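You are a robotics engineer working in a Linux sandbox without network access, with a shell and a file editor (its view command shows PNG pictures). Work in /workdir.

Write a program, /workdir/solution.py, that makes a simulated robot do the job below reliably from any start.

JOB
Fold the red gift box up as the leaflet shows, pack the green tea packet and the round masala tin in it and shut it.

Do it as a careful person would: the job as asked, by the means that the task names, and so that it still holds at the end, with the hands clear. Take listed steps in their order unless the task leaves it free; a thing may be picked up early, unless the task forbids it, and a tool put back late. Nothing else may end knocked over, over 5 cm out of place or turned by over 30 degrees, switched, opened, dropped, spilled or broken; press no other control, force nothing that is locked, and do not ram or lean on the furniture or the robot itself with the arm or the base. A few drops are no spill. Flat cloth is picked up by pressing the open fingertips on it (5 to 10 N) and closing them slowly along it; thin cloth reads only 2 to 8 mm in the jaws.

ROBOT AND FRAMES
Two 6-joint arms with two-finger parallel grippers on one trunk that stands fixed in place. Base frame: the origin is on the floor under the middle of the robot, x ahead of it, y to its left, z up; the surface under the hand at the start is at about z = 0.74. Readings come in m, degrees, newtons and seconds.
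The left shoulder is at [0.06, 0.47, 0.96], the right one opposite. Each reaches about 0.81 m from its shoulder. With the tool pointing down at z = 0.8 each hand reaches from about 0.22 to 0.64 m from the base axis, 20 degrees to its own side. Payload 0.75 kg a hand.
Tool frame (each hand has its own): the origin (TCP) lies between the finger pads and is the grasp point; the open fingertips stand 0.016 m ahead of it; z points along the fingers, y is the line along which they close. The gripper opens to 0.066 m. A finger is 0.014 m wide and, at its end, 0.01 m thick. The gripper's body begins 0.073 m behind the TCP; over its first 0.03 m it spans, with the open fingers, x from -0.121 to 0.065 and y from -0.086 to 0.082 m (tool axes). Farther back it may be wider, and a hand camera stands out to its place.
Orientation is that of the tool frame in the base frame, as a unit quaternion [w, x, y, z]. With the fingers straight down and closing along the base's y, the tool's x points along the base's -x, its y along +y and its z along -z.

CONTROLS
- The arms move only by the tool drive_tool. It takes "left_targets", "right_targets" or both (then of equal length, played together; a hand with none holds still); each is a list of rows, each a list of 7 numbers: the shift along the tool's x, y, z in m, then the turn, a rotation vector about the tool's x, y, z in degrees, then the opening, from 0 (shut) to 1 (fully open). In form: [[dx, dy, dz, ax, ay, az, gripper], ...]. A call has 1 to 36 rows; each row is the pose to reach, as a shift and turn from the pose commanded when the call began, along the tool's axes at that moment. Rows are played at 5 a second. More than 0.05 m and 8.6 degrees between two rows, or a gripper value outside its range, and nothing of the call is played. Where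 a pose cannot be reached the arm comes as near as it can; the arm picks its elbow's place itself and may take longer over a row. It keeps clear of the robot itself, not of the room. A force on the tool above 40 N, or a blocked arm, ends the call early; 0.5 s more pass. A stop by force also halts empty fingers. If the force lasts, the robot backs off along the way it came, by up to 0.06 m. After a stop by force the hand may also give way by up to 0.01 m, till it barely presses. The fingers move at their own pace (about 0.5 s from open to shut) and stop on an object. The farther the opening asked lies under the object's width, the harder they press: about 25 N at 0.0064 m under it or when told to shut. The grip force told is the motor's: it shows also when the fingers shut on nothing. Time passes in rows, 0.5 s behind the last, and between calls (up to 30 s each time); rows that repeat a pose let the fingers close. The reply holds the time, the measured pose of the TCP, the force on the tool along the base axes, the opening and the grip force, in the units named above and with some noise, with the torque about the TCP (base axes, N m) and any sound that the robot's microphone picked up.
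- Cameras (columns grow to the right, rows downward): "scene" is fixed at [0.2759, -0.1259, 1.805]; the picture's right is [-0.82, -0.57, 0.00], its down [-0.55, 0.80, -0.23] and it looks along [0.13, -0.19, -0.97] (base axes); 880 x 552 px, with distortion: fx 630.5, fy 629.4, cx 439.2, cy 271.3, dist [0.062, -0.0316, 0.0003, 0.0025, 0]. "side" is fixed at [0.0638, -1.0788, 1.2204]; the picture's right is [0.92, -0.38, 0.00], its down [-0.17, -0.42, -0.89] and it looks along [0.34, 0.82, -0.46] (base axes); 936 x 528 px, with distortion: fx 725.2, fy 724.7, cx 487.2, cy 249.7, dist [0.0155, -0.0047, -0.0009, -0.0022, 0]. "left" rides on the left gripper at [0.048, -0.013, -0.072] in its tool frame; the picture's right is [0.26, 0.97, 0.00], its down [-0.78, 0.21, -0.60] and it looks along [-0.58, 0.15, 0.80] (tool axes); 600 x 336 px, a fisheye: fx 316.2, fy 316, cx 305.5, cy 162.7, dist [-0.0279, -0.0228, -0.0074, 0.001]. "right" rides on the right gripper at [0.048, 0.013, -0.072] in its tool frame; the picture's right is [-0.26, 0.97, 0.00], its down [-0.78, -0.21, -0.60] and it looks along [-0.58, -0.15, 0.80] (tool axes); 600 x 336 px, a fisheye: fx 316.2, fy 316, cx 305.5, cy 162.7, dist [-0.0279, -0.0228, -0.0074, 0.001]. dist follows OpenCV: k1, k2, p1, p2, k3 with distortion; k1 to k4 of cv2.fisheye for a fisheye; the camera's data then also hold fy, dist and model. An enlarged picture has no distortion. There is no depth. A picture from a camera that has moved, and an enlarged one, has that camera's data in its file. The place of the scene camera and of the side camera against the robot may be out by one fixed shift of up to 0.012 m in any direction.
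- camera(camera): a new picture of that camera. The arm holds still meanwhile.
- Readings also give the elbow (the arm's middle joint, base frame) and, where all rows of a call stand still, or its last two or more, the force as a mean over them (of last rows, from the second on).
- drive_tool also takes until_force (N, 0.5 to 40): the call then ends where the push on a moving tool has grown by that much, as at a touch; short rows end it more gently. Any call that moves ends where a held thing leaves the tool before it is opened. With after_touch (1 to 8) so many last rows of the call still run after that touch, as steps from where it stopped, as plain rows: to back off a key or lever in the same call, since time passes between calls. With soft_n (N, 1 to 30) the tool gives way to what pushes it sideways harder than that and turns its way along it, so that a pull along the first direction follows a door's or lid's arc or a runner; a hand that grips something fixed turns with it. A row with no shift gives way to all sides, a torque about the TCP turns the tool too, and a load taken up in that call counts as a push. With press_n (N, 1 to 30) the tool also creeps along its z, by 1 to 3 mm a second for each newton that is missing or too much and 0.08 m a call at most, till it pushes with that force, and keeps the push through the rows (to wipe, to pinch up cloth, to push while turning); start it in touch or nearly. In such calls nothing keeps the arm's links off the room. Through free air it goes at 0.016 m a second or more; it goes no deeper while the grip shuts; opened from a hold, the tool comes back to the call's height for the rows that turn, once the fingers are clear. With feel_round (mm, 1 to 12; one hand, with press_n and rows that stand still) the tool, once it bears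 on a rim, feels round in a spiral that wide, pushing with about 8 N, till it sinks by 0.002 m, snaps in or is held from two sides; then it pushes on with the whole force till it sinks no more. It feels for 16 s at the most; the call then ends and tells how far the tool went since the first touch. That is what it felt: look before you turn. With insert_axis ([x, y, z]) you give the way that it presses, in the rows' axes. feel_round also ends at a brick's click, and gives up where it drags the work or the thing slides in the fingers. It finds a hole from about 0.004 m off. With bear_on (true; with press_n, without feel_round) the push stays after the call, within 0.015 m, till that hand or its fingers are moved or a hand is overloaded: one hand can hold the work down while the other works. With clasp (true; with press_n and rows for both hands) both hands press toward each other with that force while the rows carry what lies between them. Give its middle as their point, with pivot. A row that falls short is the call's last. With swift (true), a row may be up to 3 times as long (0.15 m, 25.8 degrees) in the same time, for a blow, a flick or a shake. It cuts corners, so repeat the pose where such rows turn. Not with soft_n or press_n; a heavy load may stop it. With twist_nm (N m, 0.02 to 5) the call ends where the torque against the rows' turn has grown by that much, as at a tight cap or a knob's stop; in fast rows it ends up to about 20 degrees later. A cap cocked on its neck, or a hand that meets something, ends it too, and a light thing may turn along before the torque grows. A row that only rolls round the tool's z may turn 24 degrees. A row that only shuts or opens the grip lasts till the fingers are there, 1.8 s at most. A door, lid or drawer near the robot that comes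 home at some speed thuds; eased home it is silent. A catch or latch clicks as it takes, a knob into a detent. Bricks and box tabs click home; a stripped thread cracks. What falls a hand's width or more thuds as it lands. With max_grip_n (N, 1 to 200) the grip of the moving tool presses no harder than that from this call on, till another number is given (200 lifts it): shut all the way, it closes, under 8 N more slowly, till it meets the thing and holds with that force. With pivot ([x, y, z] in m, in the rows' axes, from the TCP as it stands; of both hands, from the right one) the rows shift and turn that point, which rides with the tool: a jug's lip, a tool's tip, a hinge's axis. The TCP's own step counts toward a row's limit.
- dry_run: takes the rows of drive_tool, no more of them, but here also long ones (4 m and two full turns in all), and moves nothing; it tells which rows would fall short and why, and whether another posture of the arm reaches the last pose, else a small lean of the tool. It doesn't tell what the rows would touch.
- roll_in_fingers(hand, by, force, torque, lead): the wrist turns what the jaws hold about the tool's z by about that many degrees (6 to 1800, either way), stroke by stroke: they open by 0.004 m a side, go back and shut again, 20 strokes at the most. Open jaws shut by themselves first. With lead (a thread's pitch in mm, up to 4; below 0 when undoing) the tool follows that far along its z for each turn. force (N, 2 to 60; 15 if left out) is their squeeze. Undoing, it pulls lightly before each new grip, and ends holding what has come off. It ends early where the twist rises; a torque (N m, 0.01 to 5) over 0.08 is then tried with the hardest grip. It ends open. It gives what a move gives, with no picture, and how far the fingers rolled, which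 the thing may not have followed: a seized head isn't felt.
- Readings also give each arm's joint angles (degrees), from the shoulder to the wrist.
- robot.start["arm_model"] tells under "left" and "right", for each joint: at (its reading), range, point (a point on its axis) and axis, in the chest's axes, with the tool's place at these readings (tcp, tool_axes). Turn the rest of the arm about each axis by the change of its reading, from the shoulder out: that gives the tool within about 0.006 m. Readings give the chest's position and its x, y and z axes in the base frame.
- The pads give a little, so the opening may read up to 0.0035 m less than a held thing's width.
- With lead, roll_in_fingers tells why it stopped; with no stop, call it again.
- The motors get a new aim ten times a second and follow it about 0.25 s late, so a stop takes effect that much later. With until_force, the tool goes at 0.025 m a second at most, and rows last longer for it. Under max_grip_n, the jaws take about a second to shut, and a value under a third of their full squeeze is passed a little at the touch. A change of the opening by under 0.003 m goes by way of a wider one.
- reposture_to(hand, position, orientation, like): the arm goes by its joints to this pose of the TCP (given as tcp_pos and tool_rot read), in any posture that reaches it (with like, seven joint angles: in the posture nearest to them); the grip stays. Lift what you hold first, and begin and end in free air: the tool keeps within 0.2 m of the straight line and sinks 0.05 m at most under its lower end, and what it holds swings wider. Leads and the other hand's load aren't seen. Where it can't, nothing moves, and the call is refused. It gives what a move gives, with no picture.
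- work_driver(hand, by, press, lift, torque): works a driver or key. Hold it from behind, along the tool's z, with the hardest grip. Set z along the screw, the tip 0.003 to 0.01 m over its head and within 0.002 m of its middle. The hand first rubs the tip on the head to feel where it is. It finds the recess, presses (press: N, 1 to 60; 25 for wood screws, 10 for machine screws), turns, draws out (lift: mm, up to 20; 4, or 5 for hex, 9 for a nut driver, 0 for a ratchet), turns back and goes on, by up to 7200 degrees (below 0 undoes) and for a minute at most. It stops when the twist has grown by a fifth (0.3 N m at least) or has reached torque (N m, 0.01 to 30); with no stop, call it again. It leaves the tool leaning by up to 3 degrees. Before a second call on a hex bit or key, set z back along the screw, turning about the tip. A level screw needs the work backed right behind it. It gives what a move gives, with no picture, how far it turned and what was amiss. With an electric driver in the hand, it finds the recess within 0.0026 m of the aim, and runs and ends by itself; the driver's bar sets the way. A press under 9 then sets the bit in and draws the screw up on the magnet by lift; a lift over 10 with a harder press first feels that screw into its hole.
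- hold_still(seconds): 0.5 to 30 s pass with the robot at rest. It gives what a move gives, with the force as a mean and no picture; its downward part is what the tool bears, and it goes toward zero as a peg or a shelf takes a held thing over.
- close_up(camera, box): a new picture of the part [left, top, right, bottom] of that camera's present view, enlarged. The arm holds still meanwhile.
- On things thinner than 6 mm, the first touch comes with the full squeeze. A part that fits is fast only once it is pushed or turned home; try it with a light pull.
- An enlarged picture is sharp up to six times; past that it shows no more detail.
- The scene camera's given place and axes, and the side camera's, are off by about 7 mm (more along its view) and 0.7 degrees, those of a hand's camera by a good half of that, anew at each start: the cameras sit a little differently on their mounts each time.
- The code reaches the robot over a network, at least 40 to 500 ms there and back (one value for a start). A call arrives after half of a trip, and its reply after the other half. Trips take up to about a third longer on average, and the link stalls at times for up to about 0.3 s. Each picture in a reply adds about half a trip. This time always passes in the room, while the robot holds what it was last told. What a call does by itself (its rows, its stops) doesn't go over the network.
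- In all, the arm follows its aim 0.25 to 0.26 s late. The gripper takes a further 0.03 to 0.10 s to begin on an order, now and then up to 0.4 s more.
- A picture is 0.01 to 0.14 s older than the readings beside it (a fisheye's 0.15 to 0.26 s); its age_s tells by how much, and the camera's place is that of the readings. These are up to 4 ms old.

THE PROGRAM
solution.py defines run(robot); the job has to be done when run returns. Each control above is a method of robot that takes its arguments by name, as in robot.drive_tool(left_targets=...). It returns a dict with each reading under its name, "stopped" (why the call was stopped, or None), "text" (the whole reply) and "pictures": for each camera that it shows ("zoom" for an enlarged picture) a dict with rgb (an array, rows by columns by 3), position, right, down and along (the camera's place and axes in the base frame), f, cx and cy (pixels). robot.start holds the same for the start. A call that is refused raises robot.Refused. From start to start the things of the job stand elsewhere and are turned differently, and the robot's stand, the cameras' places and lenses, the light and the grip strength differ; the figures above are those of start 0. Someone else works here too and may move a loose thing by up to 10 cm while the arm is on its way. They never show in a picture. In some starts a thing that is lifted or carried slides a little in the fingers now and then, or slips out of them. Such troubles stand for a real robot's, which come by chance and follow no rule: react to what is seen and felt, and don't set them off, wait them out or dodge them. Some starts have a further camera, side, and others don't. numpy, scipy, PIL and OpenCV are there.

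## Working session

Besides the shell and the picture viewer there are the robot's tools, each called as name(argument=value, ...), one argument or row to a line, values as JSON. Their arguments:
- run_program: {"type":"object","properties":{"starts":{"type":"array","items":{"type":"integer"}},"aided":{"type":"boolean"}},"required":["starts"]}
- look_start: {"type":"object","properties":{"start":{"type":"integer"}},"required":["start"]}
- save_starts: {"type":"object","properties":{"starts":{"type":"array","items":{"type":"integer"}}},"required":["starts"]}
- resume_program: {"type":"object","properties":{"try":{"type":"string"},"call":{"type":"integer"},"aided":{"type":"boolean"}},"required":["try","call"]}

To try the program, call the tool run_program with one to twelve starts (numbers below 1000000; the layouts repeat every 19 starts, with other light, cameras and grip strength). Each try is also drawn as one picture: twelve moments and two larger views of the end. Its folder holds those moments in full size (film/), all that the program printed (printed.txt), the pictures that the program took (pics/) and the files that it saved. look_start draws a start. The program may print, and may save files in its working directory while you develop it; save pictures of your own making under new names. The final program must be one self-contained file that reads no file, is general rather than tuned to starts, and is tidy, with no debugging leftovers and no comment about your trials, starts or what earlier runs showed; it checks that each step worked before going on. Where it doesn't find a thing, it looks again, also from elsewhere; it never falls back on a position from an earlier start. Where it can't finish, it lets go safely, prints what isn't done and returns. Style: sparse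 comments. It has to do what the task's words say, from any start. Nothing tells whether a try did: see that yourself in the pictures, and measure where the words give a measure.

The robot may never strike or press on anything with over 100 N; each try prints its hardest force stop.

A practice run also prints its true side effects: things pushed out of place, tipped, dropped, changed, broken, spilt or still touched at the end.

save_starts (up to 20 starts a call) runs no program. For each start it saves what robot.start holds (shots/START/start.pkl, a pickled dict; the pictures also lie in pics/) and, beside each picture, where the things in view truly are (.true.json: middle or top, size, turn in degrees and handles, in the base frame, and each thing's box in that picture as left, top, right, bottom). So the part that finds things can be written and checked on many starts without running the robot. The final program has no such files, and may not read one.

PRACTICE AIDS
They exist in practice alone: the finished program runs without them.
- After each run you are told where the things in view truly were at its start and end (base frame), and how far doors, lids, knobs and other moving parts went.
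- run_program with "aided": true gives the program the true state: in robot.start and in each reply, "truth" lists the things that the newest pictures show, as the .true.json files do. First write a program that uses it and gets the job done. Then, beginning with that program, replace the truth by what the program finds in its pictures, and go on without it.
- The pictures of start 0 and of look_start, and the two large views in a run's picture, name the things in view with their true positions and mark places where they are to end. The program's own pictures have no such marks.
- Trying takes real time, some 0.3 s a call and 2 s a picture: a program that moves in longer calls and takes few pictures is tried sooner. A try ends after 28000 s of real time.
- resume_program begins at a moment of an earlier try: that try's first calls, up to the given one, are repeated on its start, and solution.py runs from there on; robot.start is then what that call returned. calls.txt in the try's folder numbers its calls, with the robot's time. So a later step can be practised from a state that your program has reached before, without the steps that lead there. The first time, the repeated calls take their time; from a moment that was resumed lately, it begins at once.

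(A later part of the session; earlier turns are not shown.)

```bash
cd /workdir; cat src/c_vision.py src/b_shapes.py
```

```text
def balance(rgb):
    """The colour that grey things have in this camera."""
    rgb = cv2.GaussianBlur(rgb.astype(np.float32), (0, 0), 1).reshape(-1, 3) + 3
    neutral = (np.abs(np.log(rgb / rgb[:, 1:2])).max(1) < 0.25) & (rgb[:, 1] > np.percentile(rgb[:, 1], 55))
    return np.median(rgb[neutral], 0) if neutral.sum() > 500 else np.full(3, 160.0)


def given_pose(picture):
    return np.array(picture["position"], float), Rot.from_matrix(np.c_[picture["right"], picture["down"], picture["along"]]).as_matrix()


class View:
    """A picture, where it was taken from, and by how many mm and degrees that may be out."""

    def __init__(self, picture, eye, R, grey, slack):
        self.picture, self.eye, self.R, self.grey, self.slack = picture, eye, R, grey, slack
        self.rgb = (cv2.GaussianBlur(picture["rgb"].astype(np.float32), (0, 0), 0.7) + 3) / grey.astype(np.float32)
        r, g, b = np.moveaxis(self.rgb, 2, 0)
        red = (r > 1.55 * g) & (r * b > 1.45 * g * g) & (r > 0.24)
        clear = (r * b < 1.25 * g * g) & (g > 0.27)
        self.layers = np.dstack([r - g, red, clear]).astype(np.float32)
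        self.free = np.ones(r.shape, np.float32)

    def pixels(self, points):
        c = self.picture
        x, y, z = np.moveaxis((points - self.eye) @ self.R, -1, 0)
        d = c.get("dist")
        if c.get("model") == "fisheye":
            r = np.hypot(x, y) + 1e-12
            t = np.minimum(np.arctan2(r, z), 1.25)
            k = t * (1 + t ** 2 * (d[0] + t ** 2 * (d[1] + t ** 2 * (d[2] + t ** 2 * d[3])))) / r * np.where(t < 1.25, 1, 3)
            a, b = x * k, y * k
        else:
            a, b = x / np.maximum(z, 0.01), y / np.maximum(z, 0.01)
            if d is not None:
                r = np.minimum(a * a + b * b, 1.2)
                k = 1 + r * (d[0] + r * (d[1] + r * d[4]))
                a, b = a * k + 2 * d[2] * a * b + d[3] * (r + 2 * a * a), b * k + d[2] * (r + 2 * b * b) + 2 * d[3] * a * b
        return np.stack([c["cx"] + c["f"] * a, c["cy"] + c.get("fy", c["f"]) * b], -1).astype(np.float32)

    def sample(self, image, points):
        uv = self.pixels(points).reshape(-1, 2)
        rows = np.resize(uv, (len(uv) // 1000 + 1, 1000, 2))
        values = cv2.remap(image, rows, None, cv2.INTER_LINEAR).reshape(-1, *image.shape[2:])
        return values[:len(uv)].reshape(points.shape[:-1] + image.shape[2:])

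    def hide(self, points):
        cv2.fillConvexPoly(self.free, cv2.convexHull(np.round(self.pixels(points)).astype(np.int32)), 0)

    def done_hiding(self):
        self.layers[..., 1:] *= self.free[..., None]


def contour(angles, eye):
    """The edges that a camera at eye sees, in the box's frame: outlines, and edges in front of red."""
    placed = unfold(angles).values()
    R, t = np.array([p[0] for p in placed]), np.array([p[1] for p in placed])
    owner = EDGES[:, 4].astype(int)
    P = np.einsum("nij,nj->ni", R[owner], np.insert(EDGES[:, :2], 2, 1, 1)) + t[owner]
    out, normal = np.einsum("nij,nj->ni", R[owner][..., :2], EDGES[:, 2:4]), R[owner][..., 2]
    far = np.linalg.norm(P - eye, axis=1)
    ray = (P - eye) / far[:, None]
    across = np.cross(np.cross(normal, out), ray)
    sine = np.linalg.norm(across, axis=1) + 1e-9
    across /= sine[:, None]
    eyes = np.einsum("kji,kj->ki", R, eye - t)[:, None]

    def first_hit(points):
        d = (points - eye) @ R
        s = (1 - eyes[..., 2]) / np.where(d[..., 2] == 0, 1e-9, d[..., 2])
        u, v = (np.clip((eyes[..., i] + s * d[..., i] + mid) * 2 + 0.5, 0, top).astype(int) for i, mid, top in ((0, 215, 859), (1, 125, 819)))
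        s = np.where((LABELS[v, u] == np.arange(len(R))[:, None]) & (s > 0), s, np.inf)
        return s.min(0), s.argmin(0)

    hit = {s: np.isfinite(first_hit(P + s * across)[0]) for s in (-4, -1.2, 1.2, 4)}
    facing = (out * ray).sum(1) < 0
    own = np.sign((across * out).sum(1))
    side = (hit[-4] & ~hit[1.2] & ~hit[4]).astype(int) - (hit[4] & ~hit[-1.2] & ~hit[-4])
    half = np.abs((normal * across).sum(1))
    folded = LABELS[tuple((((EDGES[:, :2] + 0.9 * EDGES[:, 2:4] + (215, 125)) * 2 + 0.5).astype(int)).T[::-1])] >= 0
    cut = facing & ~folded
    depth, behind = first_hit(P + 2.5 * own[:, None] * across)
    shaded = ((depth - 1) * far > 6) & (np.abs((normal * R[behind][..., 2]).sum(1)) < 0.8)
    on_red = hit[-4] & hit[4] & ~folded & (cut & (half > 0.55) | shaded) & (P[:, 2] > 12)
    keep = ((side * own > 0) | (side != 0) & (half > 0.9) | on_red) & (first_hit(P)[0] > 1 - 4 / far) & (sine > 0.3)
    across = across * np.where(on_red, own, side)[:, None]
    P = P + across * np.where(cut, -half * ~on_red, half)[:, None]
    return P[keep], across[keep], on_red[keep], owner[keep], far[keep]


def responses(view, points, across, on_red, far, reach):
    """How much the picture looks like each edge at offsets across it; also the offsets in mm, and which edges are in sight."""
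    pixel = far / view.picture["f"]
    per_mm = 2 / np.median(pixel)
    pad, n = int(6 + 2.2 * per_mm), int(reach * per_mm) + 1
    offsets = pixel[:, None] * np.arange(-n - pad, n + pad + 1) / 2
    layers = view.sample(view.layers, points[:, None] + across[:, None] * offsets[..., None] / 1000)

    def at(layer, shift):
        return layers[:, pad + shift:pad + shift + 2 * n + 1, layer]

    step = (at(0, -2) - at(0, 2)) / (np.abs(at(0, -5)) + 0.08) * at(1, -5) * at(2, pad)
    w = int(3 + per_mm)
    low = np.minimum(at(0, -w), at(0, w))
    ridge = (low - at(0, 0)) / (np.abs(low) + 0.08) * at(1, -w) * at(1, w)
    shade = np.abs(at(0, -2) - at(0, 2)) / (np.maximum(at(0, -5), at(0, 5)).clip(0) + 0.08) * at(1, -5) * at(1, 5)
    sight = np.minimum((at(1, -pad) + at(2, -pad))[:, n], (at(1, pad) + at(2, pad))[:, n]) > 0.5
    return np.where(on_red[:, None], np.maximum(1.4 * ridge, 1.3 * shade), step), offsets[:, pad:-pad], sight


class Fit:
    """The box's place and hinge angles as they fit some views. Each view gets a small shift and turn of its own."""

    def __init__(self, views, at, angles):
        self.views, self.at, self.angles = views, np.array(at, float), dict(angles)
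        self.drift = np.zeros((len(views), 6))

    def edges(self, k, angles=None, without=()):
        view, (origin, B) = self.views[k], place(self.at)
        origin, B = origin + B @ self.drift[k, :3] / 1000, B @ exp(np.radians(self.drift[k, 3:]))
        edges = contour(angles or self.angles, (view.eye - origin) @ B * 1000)
        keep = ~np.isin(edges[3], [i for i, name in enumerate(NAMES) if set(lineage(name)) & set(without)])
        P, across, on_red, owner, far = (e[keep] for e in edges)
        return P, across, owner, (origin + P @ B.T / 1000, across @ B.T, on_red, far)

    def score(self, angles=None, reach=1.5):
        """Per panel, how many of its edge points are found and how many are in sight."""
        found, seen = np.zeros((2, len(NAMES)))
        for k, view in enumerate(self.views):
            _, _, owner, edges = self.edges(k, angles)
            if len(owner):
                strength, offsets, sight = responses(view, *edges, reach)
                hit = (strength * np.exp(-0.25 * (offsets / reach) ** 2)).max(1) > 0.22
                found += np.bincount(owner, hit, len(NAMES))
                seen += np.bincount(owner, hit | sight, len(NAMES))
        return found, seen

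    def search(self, span, turn, step, without=()):
        """Tries places on a grid round the present one."""
        line = np.arange(-span, span + 0.1, step) / 1000
        shifts = np.stack(np.meshgrid(line, line, 0), -1).reshape(-1, 1, 3)
        start, best = self.at, -np.inf
        for yaw in np.arange(-turn, turn + 0.1, step / 2.5):
            self.at, total = start + (0, 0, yaw), -np.linalg.norm(shifts[:, 0], axis=1) * 20 - abs(yaw) * 0.02
            for k, view in enumerate(self.views):
                points, across, on_red, _ = self.edges(k, without=without)[3]
                points, gap = points[~on_red][::2] + shifts, across[~on_red][::2] * 0.0009 * step
                inner, outer = view.sample(view.layers, points - gap), view.sample(view.layers, points + gap + gap * 1.5 / step)
                total += (inner[..., 1] * outer[..., 2] - 0.5 * inner[..., 2] - 0.5 * outer[..., 1]).sum(1)
            if total.max() > best:
                best, found = total.max(), self.at + shifts[total.argmax(), 0]
        self.at = found

    def holds(self, least=60):
        found, seen = (count.sum() for count in self.score())
        return found >= max(least, 0.55 * seen)

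    def choose(self, options):
        """Takes the best of several sets of angles."""
        def merit(option):
            found, seen = self.score({**self.angles, **option}, 2.5)
            return 1.6 * found.sum() - 0.6 * seen.sum() - 0.04 * sum(abs(a - self.angles.get(name, 0)) for name, a in option.items())

        self.angles.update(max(options, key=merit))

    def track(self, unsure, span):
        """Finds the place by the panels whose angles are known, then the other angles among their options."""
        names = {name for options in unsure for name in options[0]}
        self.search(span, span / 2.5, span / 10 + 3, names)
        self.search(span / 10 + 2, span / 25 + 1.5, 3, names)
        self.refine({name: 2 for name in self.angles if name not in names}, without=names)
        for options in sorted(unsure, key=lambda options: len(lineage(next(iter(options[0]))))):
            self.choose(options)
        self.refine({name: 5 if name in names else 2 for name in self.angles})

    def refine(self, loose, reaches=(7, 5, 3.5, 2.5, 2), without=(), slack=20):
        """Moves the model onto the nearest edges. loose tells by how many degrees each hinge may be out."""
        hinges, n = list(loose), 3 + len(loose)
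        spread = np.r_[[slack, slack, slack / 2], list(loose.values()), np.concatenate([np.repeat(v.slack, 3) for v in self.views])]
        moved = np.r_[np.zeros(n), self.drift.ravel()]
        for reach in reaches:
            J, error, weight = [np.zeros((0, len(spread)))], [[]], [[]]
            placed = unfold(self.angles)
            for k, view in enumerate(self.views):
                P, across, owner, edges = self.edges(k, without=without)
                if not len(P):
                    continue
                strength, offsets, _ = responses(view, *edges, reach)
                best = (strength * np.exp(-0.5 * (offsets / reach) ** 2))[:, 1:-1].argmax(1) + 1
                a, b, c = (strength[np.arange(len(P)), best + i] for i in (-1, 0, 1))
                pixel = 2 * (offsets[:, 1] - offsets[:, 0])
                error.append(offsets[np.arange(len(P)), best] + np.clip((c - a) / np.maximum(4 * b - 2 * a - 2 * c, 1e-3), -1, 1) * pixel / 2)
                weight.append((b > 0.22) / (0.8 + pixel ** 2 + 0.15 * reach ** 2))
                rows, moment = np.zeros((len(P), len(spread))), np.radians(np.cross(P, across))
                rows[:, :3] = np.c_[across[:, :2], moment[:, 2]]
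                rows[:, n + 6 * k:n + 6 * k + 6] = np.c_[across, moment]
                for j, name in enumerate(hinges):
                    (R, t), (_, at, out, _) = placed[name], PANELS[name]
                    rides = np.array([name in lineage(other) for other in NAMES])[owner]
                    rows[:, 3 + j] = rides * np.radians(np.cross(P - R @ V(*at, 1) - t, across) @ R @ np.cross(V(*out, 0), Z))
                J.append(rows)
            J, error, weight = np.vstack(J), np.concatenate(error), np.concatenate(weight)
            d = np.zeros(len(spread))
            for width in np.linspace(reach, max(reach / 4, 0.7), 7):
                w = weight / (1 + ((error - J @ d) / width) ** 2) ** 2
                self.doubt = np.linalg.inv(J.T @ (J * w[:, None]) + np.diag(spread ** -2.0))
                d = self.doubt @ (J.T @ (w * error) - moved / spread ** 2)
            moved += d
            self.at = self.at + np.r_[(place(self.at)[1] @ V(*d[:2], 0))[:2] / 1000, d[2]]
            self.angles.update({name: self.angles.get(name, 0) + d[3 + j] for j, name in enumerate(hinges)})
            self.drift = moved[n:].reshape(-1, 6).copy()


def top_view(view, image, low, high, z, step):
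    x, y = np.meshgrid(np.arange(low[0], high[0], step), np.arange(low[1], high[1], step))
    points = np.dstack([x, y, np.full(x.shape, z)])
    return view.sample(image, points), points


def red_middle(view):
    """The middle of the largest red patch on the table."""
    red, points = top_view(view, view.layers[..., 1].copy(), (0, -0.9), (0.9, 0.9), BOARD_Z, 0.004)
    count, labels, stats, _ = cv2.connectedComponentsWithStats(cv2.morphologyEx((red > 0.5).astype(np.uint8), cv2.MORPH_CLOSE, np.ones((3, 3))))
    if count < 2:
        raise Trouble("no red card is in sight")
    return points[labels == 1 + stats[1:, cv2.CC_STAT_AREA].argmax()].mean(0)


def find_board(view, near):
    """The work board's middle and yaw; its y points away from the robot."""
    r, g, b = np.moveaxis(view.rgb, 2, 0)
    wood = (r > 1.25 * b) & (r > 1.15 * g) & (view.layers[..., 1] < 0.5)
    grey = (r < 1.2 * b) & (b < 1.25 * r) & (g > 0.3)
    kinds = np.dstack([wood, grey | (view.layers[..., 1] > 0.5)]).astype(np.float32) * view.free[..., None]
    rim = rim_points(both_halves([(420, -210), (420, 210)]), 30)
    best = V(*near[:2], -90)
    for span, turn, step in ((240, 90, 24), (30, 6, 8), (9, 1.5, 3)):
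        line = np.arange(-span, span + 1, step) / 1000
        grid = best + np.stack(np.meshgrid(line, line, np.arange(-turn, turn, step / 6)), -1).reshape(-1, 3)
        inner, outer = (view.sample(kinds, to_world(grid, np.insert(rim[:, :2] + s * (2 + 0.7 * step) * rim[:, 2:], 2, 0, 1))) for s in (-1, 1))
        best = grid[(inner[..., 1] * outer[..., 0] - inner[..., 0]).sum(1).argmax()]
    return best if place(best)[1][:2, 1] @ best[:2] > 0 else best + (0, 0, 180)


def find_thing(view, name, near, span, height=0):
    """Where the tin or the packet is within span mm of near, and how well it shows (0 to 1)."""
    r, g, b = np.moveaxis(np.log(view.rgb), 2, 0)
    if name == TEA:
        colour = np.clip((np.minimum(g - r, g - b + 0.03) - 0.02) / 0.07, 0, 1)
    else:
        colour = np.clip((g - b - 0.1) / 0.2, 0, 1) * np.clip((0.9 * (g - b) - (r - g) + 0.08) / 0.12, 0, 1) * (r > g - 0.12)
    colour = (colour * (g > -2.2) * view.free).astype(np.float32)
    outline, best, turn = np.array(THINGS[name], float), V(*near[:2], 0), 90
    for step in (6, 2, 0.7):
        line = np.arange(-span, span + 0.1, step) / 1000
        shifts = np.stack(np.meshgrid(line, line, 0), -1).reshape(-1, 1, 3)
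        start, top = best, -np.inf
        layers = np.dstack([cv2.dilate(colour, None, iterations=int(step > 5 and name == TIN)), colour, g])
        for yaw in np.arange(-turn, turn + 0.1, 1.5 * step) if name == TEA else [0]:
            at = start + (0, 0, yaw)
            eye = to_local(at, view.eye)[0]
            foot = eye[:2] + (outline - eye[:2]) * (1 - 17 / (eye[2] - height))
            rim = rim_points(cv2.convexHull(np.vstack([outline, foot]).astype(np.float32))[:, 0], 7)

            def ring(gap):
                return view.sample(layers, to_world(at, np.insert(rim[:, :2] + gap * rim[:, 2:], 2, height + 17, 1)) + shifts)

            inner, outer = ring(-1.2 - step / 3), ring(1.5 + step / 2)
            score = (inner[..., 0] - outer[..., 1]).mean(1)
            if name == TIN:
                lighter = np.median(ring(-12)[..., 2], 1) - np.median(ring(9)[..., 2], 1)
                score = np.maximum(score, 0) * np.clip(0.4 + 3 * lighter, 0, 1)
            if score.max() > top:
                top, best = score.max(), at + shifts[score.argmax(), 0]
        span, turn = 1.5 * step, 1.5 * step
    return best, top


def V(*values):
    return np.array(values, float)


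def sind(degrees):
    return np.sin(np.radians(degrees))


def cosd(degrees):
    return np.cos(np.radians(degrees))


def aimed(z, x):
    z = unit(z)
    return frame(z, np.cross(z, x))


def both_halves(half):
    return half + [(-x, y) for x, y in reversed(half) if x]


def blank():
    """Panels of the blank in mm, x to the right and y toward the lid: parent, a point of the crease, way out, outline."""
    ear = [(83.3, 58), (132, 58), (135.2, 62), (135.2, 96), (111, 110.5), (83.3, 112)]
    wing = [(77.7, 116), (86, 117), (95, 121.5), (102, 127), (116.7, 143.5), (127.5, 162), (127.5, 200.5), (77.7, 219.5)]
    panels = {
        "base": (None, (0, 0), (0, 0), both_halves([(86, -56), (86, 56)])),
        "front": ("base", (0, -56), (0, -1), both_halves([(0, -103.5), (5, -105), (8.7, -108.5), (10, -113.5), (83.3, -113.5), (83.3, -56)])),
        "back": ("base", (0, 56), (0, 1), both_halves([(83.3, 56), (83.3, 114)])),
        "lid": ("back", (0, 114), (0, 1), both_halves([(77.7, 114), (77.7, 223)])),
        "tuck": ("lid", (0, 223), (0, 1), both_halves([(73.5, 223), (73.5, 255), (72, 263), (67.5, 270), (60, 274.3), (52, 275.5)])),
    }
    for s in (1, -1):
        for name, parent, at, outline in (
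            ("front ear", "front", 83.3, [(x, -y) for x, y in ear]),
            ("back ear", "back", 83.3, ear),
            ("wing", "lid", 77.7, wing),
            ("outer", "base", 86, [(86, -56), (143.9, -56), (143.9, 56), (86, 56)]),
            ("rim", ("outer", s), 143.9, [(143.9, -53.5), (148.7, -53.5), (148.7, 53.5), (143.9, 53.5)]),
            ("inner", ("rim", s), 148.7, [(148.7, -53.3), (205.3, -50.5), (205.3, 50.5), (148.7, 53.3)]),
        ):
            panels[name, s] = (parent, (s * at, 0), (s, 0), [(s * x, y) for x, y in outline])
    return panels


PANELS = blank()


def unfold(angles):
    """For each panel the turn and shift that take it from the flat blank to its place."""
    placed = {}
    for name, (parent, at, out, _) in PANELS.items():
        R, t = placed.get(parent, (np.eye(3), np.zeros(3)))
        S = rot(np.cross(V(*out, 0), Z), angles[name]) if angles.get(name) else np.eye(3)
        placed[name] = R @ S, t + R @ (V(*at, 1) - S @ V(*at, 1))
    return placed


def lineage(name):
    return [name] + lineage(PANELS[name][0]) if name else []


def rim_points(outline, gap):
    """Points along an outline, each with its outward normal."""
    outline = np.array(outline, float)
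    sense, rows = np.sign(cv2.contourArea(outline.astype(np.float32), True)), []
    for a, b in zip(outline, np.roll(outline, -1, 0)):
        n = round(np.linalg.norm(b - a) / gap)
        rows += [(*(a + (b - a) * (k + 0.5) / n), *(sense * unit([b[1] - a[1], a[0] - b[0]]))) for k in range(n)]
    return np.array(rows)


def strew(outline, gap):
    outline = np.array(outline, np.float32)
    low, high = outline.min(0), outline.max(0)
    grid = [(x, y) for x in np.arange(low[0], high[0], gap) for y in np.arange(low[1], high[1], gap)]
    inside = [g for g in grid if cv2.pointPolygonTest(outline, g, True) > gap / 2]
    return np.insert(np.array([*outline, *rim_points(outline, gap)[:, :2], *inside]), 2, 1, 1)


def label_map():
    labels = np.full((820, 860), -1, np.int16)
    for k, panel in enumerate(PANELS.values()):
        cv2.fillPoly(labels, [np.round((np.array(panel[3]) + (215, 125)) * 2).astype(np.int32)], k)
    return labels


NAMES = list(PANELS)
DOTS = [strew(panel[3], 22) for panel in PANELS.values()]
EDGES = np.vstack([np.insert(rim_points(panel[3], 5), 4, k, 1) for k, panel in enumerate(PANELS.values())])
LABELS = label_map()
THINGS = {"round masala tin": [(28 * cosd(a), 28 * sind(a)) for a in range(0, 360, 15)],
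          "green tea packet": both_halves([(42.5, -26), (42.5, 26)])}
TIN, TEA = THINGS


def dots(angles):
    return np.vstack([points @ R.T + t for points, (R, t) in zip(DOTS, unfold(angles).values())])


def place(at):
    """Origin and turn for any number of (x, y, yaw) on the board."""
    at = np.asarray(at, float)
    return np.insert(at[..., :2], 2, BOARD_Z, -1), about(2, np.radians(at[..., 2]))


def to_world(at, mm):
    origin, B = place(at)
    return origin[..., None, :] + np.atleast_2d(mm) @ np.swapaxes(B, -1, -2) / 1000


def to_local(at, points):
    origin, B = place(at)
    return (points - origin[..., None, :]) @ B * 1000


def gripper(opening, load=None):
    """The gripper as blocks in mm (low corner, high corner), from the point between the fingertips."""
    h = opening / 2
    return V([(-7, h, -32), (7, h + 10, 0)], [(-7, -h - 10, -32), (7, -h, 0)],
             [(-19, h, -89), (15, h + 23, -32)], [(-19, -h - 23, -89), (15, -h, -32)],
             [(-22, -86, -119), (22, 86, -89)], [(22, -25, -110), (65, 25, -80)],
             [(-121, -25, -135), (-22, 25, -89)], [(-45, -40, -240), (40, 40, -119)],
             *[[(-30, -h, -25), (60 if load == TEA else 30, h, 15)]] * bool(load))


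def gap_to(blocks, points):
    points = points[..., None, :]
    d = np.maximum(blocks[:, 0] - points, points - blocks[:, 1])
    return (np.linalg.norm(np.maximum(d, 0), axis=-1) + np.minimum(d.max(-1), 0)).min(-1)


def corners(blocks):
    return np.array([[b[i, 0], b[j, 1], b[k, 2]] for b in blocks for i in (0, 1) for j in (0, 1) for k in (0, 1)])
```

```bash
cd /workdir; cat src/z_dev.py lk.py reg.py sm.py
```

```text
import time, pickle, traceback, os
np.set_printoptions(precision=3,suppress=True,linewidth=200)
LOG=open('log.txt','a')
def note(*a): print(*a,file=LOG,flush=True)
TN={'front':'front wall','back':'back wall','lid':'lid','tuck':'tuck flap'}
for _s,_w in ((1,'right'),(-1,'left')):
    for _k,_v in (('front ear','front ear'),('back ear','back ear'),('wing','lid wing'),('outer','outer wall'),('rim','wall top'),('inner','inner wall')): TN[_k,_s]=_w+' '+_v
def short(n): return n[0] if isinstance(n,str) else ''.join(w[0] for w in n[0].split())+'+-'[n[1]<0]
class Spy:
    def __init__(s,robot):
        s._r=robot; s.start=robot.start; s.Refused=robot.Refused; s.n=0; s.T={}; s.clock=0; s.upd(robot.start); s.trace=open('trace.txt','a')
    def upd(s,r):
        s.clock=r.get('clock',s.clock)
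        for t in r.get('truth') or []: s.T[t['name'].replace('red gift box','').strip()]=dict(t,n=s.n)
    def angles(s,since=-1): return {k:s.T[v]['now'] for k,v in TN.items() if v in s.T and s.T[v]['n']>=since}
    def told(s,since=-1): return ' '.join('%s%.0f'%(short(k),a) for k,a in s.angles(since).items() if abs(a)>1.5)
    def __getattr__(s,k):
        f=getattr(s._r,k)
        def g(**a):
            try: r=f(**a)
            except s.Refused as e: note('  REFUSED',s.n,k,str(e)[:150]); raise
            s.n+=1; s.upd(r)
            if r.get('stopped'): note('  STOP',s.n,r['stopped'][:110])
            for m in re.findall(r'heard:.*|.*out of reach.*',r['text']): note('  TEXT',s.n,m[:170])
            if k in('drive_tool','hold_still'):
                h='left' if 'left_targets' in a else 'right'; b=s.T.get('',{})
                print(s.n,'%.0f'%s.clock,h[0] if k=='drive_tool' else '.',len(a.get(h+'_targets',[])),'F',*np.round(r[h+'_ft_force']).astype(int),'w%.1f/%.0f'%(r[h+'_grip_width']*1000,r[h+'_grip_force']),s.told(s.n),*([b['centre'][:2],b['yaw'],'tilt%d'%b['tilt'] if b['tilt'] else ''] if b.get('n')==s.n else []),file=s.trace,flush=True)
            return r
        return g
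    def at(s,n=''): t=s.T[n]; return V(*t['centre'][:2],t['yaw'])
def dump(name,obj): pickle.dump(obj,open(name+'.pkl','wb'))
def pack_view(v): return dict(pic={**v.picture,'rgb':cv2.imencode('.png',v.picture['rgb'])[1]},eye=v.eye,R=v.R,slack=v.slack,free=cv2.imencode('.png',v.free.astype(np.uint8))[1],grey=v.grey)
AID=True; STOP_AFTER=99; MAXFAIL=4; MAXT=2000
class Halt(BaseException): pass
_holds=Fit.holds; _find=find_thing; DEV=None
def dev_holds(fit,least=60):
    ok=_holds(fit,least); d=DEV
    if d.mode:
        f,n=(c.sum() for c in fit.score()); d.count='%d/%d%s'%(f,n,'' if ok else ' NOHOLD')
        if not ok and not AID: note('  ',d.mode,d.robot.n,d.count)
        return ok or AID
    return ok
Fit.holds=dev_holds
def find_thing(view,name,near,span,height=0):
    at,score=_find(view,name,near,span,height); d=DEV; e=''
    if name in d.robot.T and d.frame:
        t=d.true(name); e=np.round((at-t)*(1000,1000,1),1); e[2]=(e[2]+90)%180-90 if name==TEA else 0
    note('   thing',d.robot.n,name[6:9],span,height,'score %.2f'%score,'err',e)
    if span<100: dump('thing%04d'%d.robot.n+('z' if view.slack[0]>1 else ''),dict(view=pack_view(view),name=name,near=near,span=span,height=height,true=d.true(name) if len(e) else None))
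    return at,score
class Dev(Job):
    mode=None; frame=None; index=0; fails=0
    def true(s,n=''):
        a,b=s.frame; t=s.robot.at(n); return V(*(b[:2]+(rot(Z,b[2]-a[2])@V(*(t-a)[:2],0))[:2]),t[2]+b[2]-a[2])
    def calibrate(s,hand):
        super().calibrate(hand)
        if '' in s.robot.T: s.frame=(s.robot.at(),s.eyes.places[-1].copy())
        note(' calib',hand,len(s.eyes.sightings),s.calibrated,np.degrees(s.arm[hand].offset).round(1),(s.eyes.fix[hand][:3]*1000).round(1))
    def views(s,*a,**k):
        s.since=s.robot.n+2; v=super().views(*a,**k); R=s.robot
        dump('look%04d'%R.n,dict(mode=s.mode,views=[pack_view(x) for x in v],at=s.at,angles=dict(s.angles),unsure=s.unsure,true=s.true() if s.frame else None,tangles=R.angles(),fresh=list(R.angles(s.since)),step=s.index)); return v
    def look(s,*a,**k):
        s.mode='look'
        try: return super().look(*a,**k)
        finally: s.mode=None
    def glance(s,*a):
        s.mode='glance'
        try: return super().glance(*a)
        finally: s.mode=None
    def believe(s,fit):
        R=s.robot
        if s.mode and s.frame:
            t=s.true(); e=np.r_[to_local(t,place(fit.at)[0])[0,:2],turn_between(t[2],fit.at[2])]; fresh=R.angles(s.since)
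            bad={k:fit.angles.get(k,0)-a for k,a in fresh.items() if abs(fit.angles.get(k,0)-a)>3}
            fix=AID and (np.hypot(*e[:2])>3.5 or abs(e[2])>1.5 or any(abs(x)>7 for k,x in bad.items() if k[0] not in('rim','inner')) or any(abs(bad.get(('rim',u),0)+bad.get(('inner',u),0))>9 for u in(1,-1)))
            note('  ',s.mode,R.n,'t%.0f'%R.clock,s.count,'e',*e.round(1),*['%s%+.0f'%(short(k),x) for k,x in bad.items()],'FIXED' if fix else '',('| '+R.told()) if s.mode=='look' else '')
            if fix:
                if np.hypot(*e[:2])>3.5 or abs(e[2])>1.5: fit.at=V(*t[:2],fit.at[2]-e[2])
                fit.angles.update({k:a for k,a in fresh.items() if k in fit.angles or abs(a)>3})
        elif s.mode: note('  ',s.mode,R.n,'t%.0f'%R.clock,s.count,fit.at,*['%s%.0f'%(short(k),a) for k,a in fit.angles.items() if abs(a)>1.5 and s.mode=='look'])
        super().believe(fit)
    def slide(s,h,path,flip,way):
        note('  slide',s.robot.n,h,path['hold'][-1][0].round(),flip,way[0],way[-1]); super().slide(h,path,flip,way)
        note('  slid off by',np.round((s.at-way[-1])*(1000,1000,1),1))
    def parts(s): return dict(job=s,body=s.body,eyes=s.eyes,room=s.room,**s.arm)
    def save(s):
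        skip=('robot','body','eyes','room','arm','arms','reply','scene')
        dump('state%04d'%s.robot.n,dict({k:{a:b for a,b in o.__dict__.items() if a not in skip} for k,o in s.parts().items()},n=s.robot.n,T=s.robot.T))
    def achieve(s,step,*args,**k):
        s.index=[i for i,x in enumerate(s.steps()) if x[1]==step and tuple(x[2:])==args][0]
        if s.index>STOP_AFTER: raise Halt
        def logged(*a):
            if s.robot.clock>MAXT: raise Halt
            s.save(); note('STEP',s.index,step.__name__,*a,'call',s.robot.n,'t%.0f'%s.robot.clock)
            try: return step(*a)
            except (Trouble,s.robot.Refused) as e:
                note('  TROUBLE',s.robot.n,e,[f.name for f in traceback.extract_tb(e.__traceback__)][1:6]); s.fails+=1
                if s.fails>MAXFAIL: raise Halt
                raise
        return super().achieve(logged,*args,moves=7)
def dev_run(robot,states=None,shift=0):
    global DEV
    robot=Spy(robot)
    if 'pictures' in robot.start and len(robot.start['pictures'])>2: dump('start',robot.start); DEV=d=Dev(robot)
    else:
        f=states if isinstance(states,str) else min(states,key=lambda f:np.abs(pickle.load(open('/workdir/runs/'+f+'.pkl','rb'))['right']['told'][0]-Arm(robot.start,'right').told[0]).sum())
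        S=pickle.load(open('/workdir/runs/'+f+'.pkl','rb')); now=robot.start; robot.start=pickle.load(open('/workdir/runs/'+f.split('/')[0]+'/start.pkl','rb')); dump('start',robot.start)
        DEV=d=Dev(robot)
        for k,o in d.parts().items(): o.__dict__.update(S[k])
        d.index+=shift; d.fails=0; robot.n=S['n']; robot.T=S['T']; robot.upd(now); d.body.take(now); note('RESUMED',f)
    try: d.work(d.index)
    except Halt: note('HALT')
    except Exception: note(traceback.format_exc())
    note('END',robot.n,'t%.0f'%robot.clock,robot.told())
def warm(robot):
    """Fresh start with the calibration of an earlier run of the same start."""
    global DEV
    import glob
    robot=Spy(robot); dump('start',robot.start)
    f=[f for f in sorted(glob.glob('/workdir/calib/*.pkl')) if np.abs(np.array(pickle.load(open(f,'rb'))['key'])-robot.start['pictures']['scene']['position']).max()<1e-4][0]
    S=pickle.load(open(f,'rb')); DEV=d=Dev(robot); note('WARM',f)
    d.eyes.__dict__.update(S['eyes']); d.room.board=S['room']['board']; d.calibrated=S['job']['calibrated']; d.frame=S['job'].get('frame')
    for h,arm in d.arm.items(): arm.offset=S[h]['offset']; arm.sync(); d.body.repose(h,arm.aim)
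    d.park('left'); d.park('right'); d.find_blank()
    return d
def graft(robot,run,calib,index,prep=None):
    """Goes on from a moment of an old try, with the angles taken from the truth."""
    global DEV
    robot=Spy(robot); now=robot.start; robot.start=pickle.load(open('/workdir/runs/'+run+'/start.pkl','rb')); dump('start',robot.start)
    S=pickle.load(open('/workdir/calib/%d.pkl'%calib,'rb')); DEV=d=Dev(robot); note('GRAFT')
    d.eyes.__dict__.update(S['eyes']); d.room.board=S['room']['board']; d.calibrated=S['job']['calibrated']; d.frame=S['job'].get('frame')
    d.body.take(now)
    try:
        for h,arm in d.arm.items(): arm.offset=S[h]['offset']; arm.sync(); arm.grip=arm.width
        for h,arm in d.arm.items():
            p,R=arm.pose(); d.body.move(step=.01,**{h:[(p+.07*Z,R)]})
        for h,arm in d.arm.items(): d.body.repose(h,arm.aim)
        for c in ('scene','left','right'): robot.camera(camera=c)
        d.at=d.true(); d.angles=robot.angles(); note(d.at,robot.told())
        d.park('left'); d.park('right')
        for name in THINGS: d.find_thing(name)
        d.look(); d.work(index)
    except Halt: note('HALT')
    except Exception: note(traceback.format_exc())
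    note('END',robot.n,'t%.0f'%robot.clock,robot.told())
from loc import *
def short(n): return n[0] if isinstance(n,str) else ''.join(w[0] for w in n[0].split())+'+-'[n[1]<0]
def unpack(d):
    pic=dict(d['pic']); pic['rgb']=cv2.imdecode(pic['rgb'],1)
    v=View(pic,d['eye'],d['R'],d['grey'],d['slack']); v.free=cv2.imdecode(d['free'],0).astype(np.float32); v.done_hiding(); return v
def get(run,n):
    L=pickle.load(open('/workdir/runs/%s/look%04d.pkl'%(run,n),'rb')); L['v']=[unpack(d) for d in L['views']]; return L
def track(L):
    fit=Fit(L['v'],L['at'],L['angles'])
    if L['mode']=='glance': fit.refine({name:1.5 for name in L['angles']},(10,7,5,3.5,2.5,2),slack=3)
    else:
        lid=L['angles'].get('lid',0); fit.track(L['unsure']+[between('lid',lid-10,lid+10,2)]*bool(L['angles'].get('back',0)>20),35)
    return fit
def show(A): return ' '.join('%s%.0f'%(short(k),a) for k,a in A.items() if abs(a)>1.5)
if __name__=='__main__':
    ims=[]
    for n in map(int,sys.argv[2:]):
        L=get(sys.argv[1],n); fit=track(L); print(n,'est',show(fit.angles),'\n   true',show(L['tangles']),[int(c.sum()) for c in fit.score()])
        ims+=[draw(fit,k,1.5) for k in range(len(fit.views))]
    tile(ims,2,800)
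from lk import *
from multiprocessing import Pool
def one(f):
    run,n=f.split('/')[-2],int(f[-8:-4]); L=get(run,n)
    if L['true'] is None or len(L['v'])<2 or distance(L['at'],L['true'])>35 or not any(abs(a)>5 for a in L['tangles'].values()): return
    if L['mode']!='look' and '-g' not in sys.argv: return
    fit=track(L); t=L['true']; e=np.r_[to_local(t,place(fit.at)[0])[0,:2],turn_between(t[2],fit.at[2])]
    A,T=dict(fit.angles),dict(L['tangles'])
    for D in (A,T):
        for s in (1,-1): D['inner',s]=D.get(('inner',s),0)+D.pop(('rim',s),0)
    bad={k:A.get(k,0)-a for k,a in T.items() if abs(A.get(k,0)-a)>4}
    f,c=(int(x.sum()) for x in fit.score())
    return '%s %d %d/%d e %s %s'%(run,n,f,c,e.round(1),show(bad)),sum(min(abs(x),20) for x in bad.values()),f/c
if __name__=='__main__':
    fs=sorted(f for a in sys.argv[1:] if a[0]!='-' for f in glob.glob('/workdir/runs/%s/look*.pkl'%a))
    R=[r for r in Pool(2).map(one,fs) if r]
    for r in R:
        if r[1] or r[2]<.62: print(r[0])
    print(len(R),'bad',sum(r[1] for r in R),'ratio',np.mean([r[2] for r in R]))
import sys,re,glob
for d in sorted(glob.glob('runs/'+sys.argv[1]+'*')):
    L=open(d+'/log.txt').read().split('\n'); out=[]; lo=int(sys.argv[2]) if len(sys.argv)>2 else 0; k=0
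    for l in L:
        w=l.split()
        if not w: continue
        if w[0]=='STEP':
            if int(w[1])!=k and int(w[1])>=lo: out.append('[%s]'%w[1])
            k=int(w[1])
        elif k<lo: continue
        elif w[0]=='slide': out.append('S')
        elif w[0]=='slid':
            v=[float(x) for x in re.findall(r'-?\d+\.?\d*',l)]
            if max(map(abs,v))>5: out.append('off%.0f,%.0f,%.0f'%tuple(v))
        elif w[0] in('look','glance'):
            if ' e ' not in l:
                if 'NOHOLD' in l: out.append('NOHOLD'+w[1])
                elif w[0]=='look': out.append('L')
                continue
            m=l.split('|')[0].split(' e ')[1].split(); e=[float(x) for x in m[:3]]
            big=[x for x in m[3:] if x!='FIXED' and abs(int(re.search(r'[+-]\d+$',x).group()))>7 and x[0] not in 'ri']
            if 'FIXED' in l or 'NOHOLD' in l: out.append('%s%s!(%s%s%s)'%(w[0][0].upper(),w[1],'NOHOLD ' if 'NOHOLD' in l else '','e%.0f,%.0f,%.0f '%tuple(e) if max(abs(e[0]),abs(e[1]),abs(e[2])*2)>2.4 else '',' '.join(big) or ' '.join(x for x in m[3:] if x!='FIXED')))
            elif w[0]=='look': out.append('L')
        elif w[0] in('STOP','REFUSED'): out.append(w[0]+w[1])
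        elif w[0]=='TROUBLE': out.append('<%s %s>'%(w[1],' '.join(l.split('[')[0].split()[2:])[:45]))
        elif w[0]=='TEXT': out.append('"%s"'%' '.join(w[1:])[:30])
        elif w[0]=='calib': out.append('cal'+w[2])
        elif w[0]=='thing' and 'score' in w and float(w[w.index('score')+1])<0.46: out.append('t%s:%s'%(w[1],w[w.index('score')+1]))
        elif w[0] in('END','HALT') or 'Error' in w[0]: out.append(l[:150])
    print(d[9:],' '.join(out))
```

```bash
cd /workdir; export OMP_NUM_THREADS=1; python3 sm.py 081 3; python3 lk.py 081_start20 136
```

```text
start19 [3] L [4] L [5] t192:0.41 S L L L [6] AttributeError: 'int' object has no attribute 'score' END 249 t523 f84 b84 be--11
start20 [3] L136!(fe++22) L [4] S L off-6,5,-0 L [5] S L L L [6] AttributeError: 'int' object has no attribute 'score' END 250 t426 f84 b84 be+3
start21 [3] L137!(be++23) L [4] S L L198!(fe++25) L L [5] S L L [6] AttributeError: 'int' object has no attribute 'score' END 273 t474 f84 b83 fe+2 be+2 be--11
start23 [3] S L off10,7,-4 L [4] S L off-3,7,0 STOP190 <191 a hand was stopped> L198!(fe+-24) L [5] S L L [6] AttributeError: 'int' object has no attribute 'score' END 246 t447 f83 b84 fe+2 be+3
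start24 [3] L192!(be++23) L [4] S L L255!(fe++24) L L [5] S L L [6] AttributeError: 'int' object has no attribute 'score' END 332 t625 f84 b84 be+3
start25 [3] L134!(fe-+24) L [4] S L off4,6,1 L [5] S L L L [6] AttributeError: 'int' object has no attribute 'score' END 250 t483 f85 b84 be+3 fe-3
start26 [3] S L off11,10,-3 L147!(be++24) L [4] S L off-1,5,0 L212!(fe++28) L235!(fe++24) L L [5] S L L [6] AttributeError: 'int' object has no attribute 'score' END 312 t590 f84 b84 be+2 be--11
start29 [3] L168!(be-+27) L190!(be-+25) "207 right hand out of reach, a" <207 a hand fell short of its aim> L215!(be--14) S L off6,-10,5 L258!(be--28) [4] S L L302!(fe-+25) L L [5] S G356!(NOHOLD ) L STOP378 <379 a hand was stopped> L386!(NOHOLD e16,-0,0 b+14 l+21) S L L427!(l-8 be--23) G433!(NOHOLD f+4 b-4) STOP440 REFUSED441 <441 row 1 steps farther than a row can; nothing m> "442 right hand out of reach, a" L447!(l+31 be++18 w--13) G451!(w++11) STOP454 <455 a hand was stopped> L STOP469 <470 a hand was stopped> HALT END 470 t806 f82 b37 l-50 be+-18 w+-11 be--4 w-13
start30 [3] STOP131 <132 a hand was stopped> L140!(fe+-24) [4] S L off-14,16,-1 L [5] S L L L [6] AttributeError: 'int' object has no attribute 'score' END 229 t414 f83 b84 fe+-2 be--12
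start32 [3] L183!(fe++14) L204!(fe+-12) [4] t205:0.44 S L off-1,6,-0 L [5] t242:0.45 t242:0.44 S L L L [6] AttributeError: 'int' object has no attribute 'score' END 298 t527 f83 b84 be+3 be--11
start34 [3] L133!(be++26) L [4] S L off-2,7,-0 L196!(fe++27) L L [5] S L L [6] AttributeError: 'int' object has no attribute 'score' END 271 t474 f85 b83 be+3 be--11
start36 [3] L133!(fe++21) L [4] S L off-4,6,-1 L [5] S L L L [6] AttributeError: 'int' object has no attribute 'score' END 251 t438 f84 b84 be+2
136 est fe+27 
   true fe+6 [467, 493]
```

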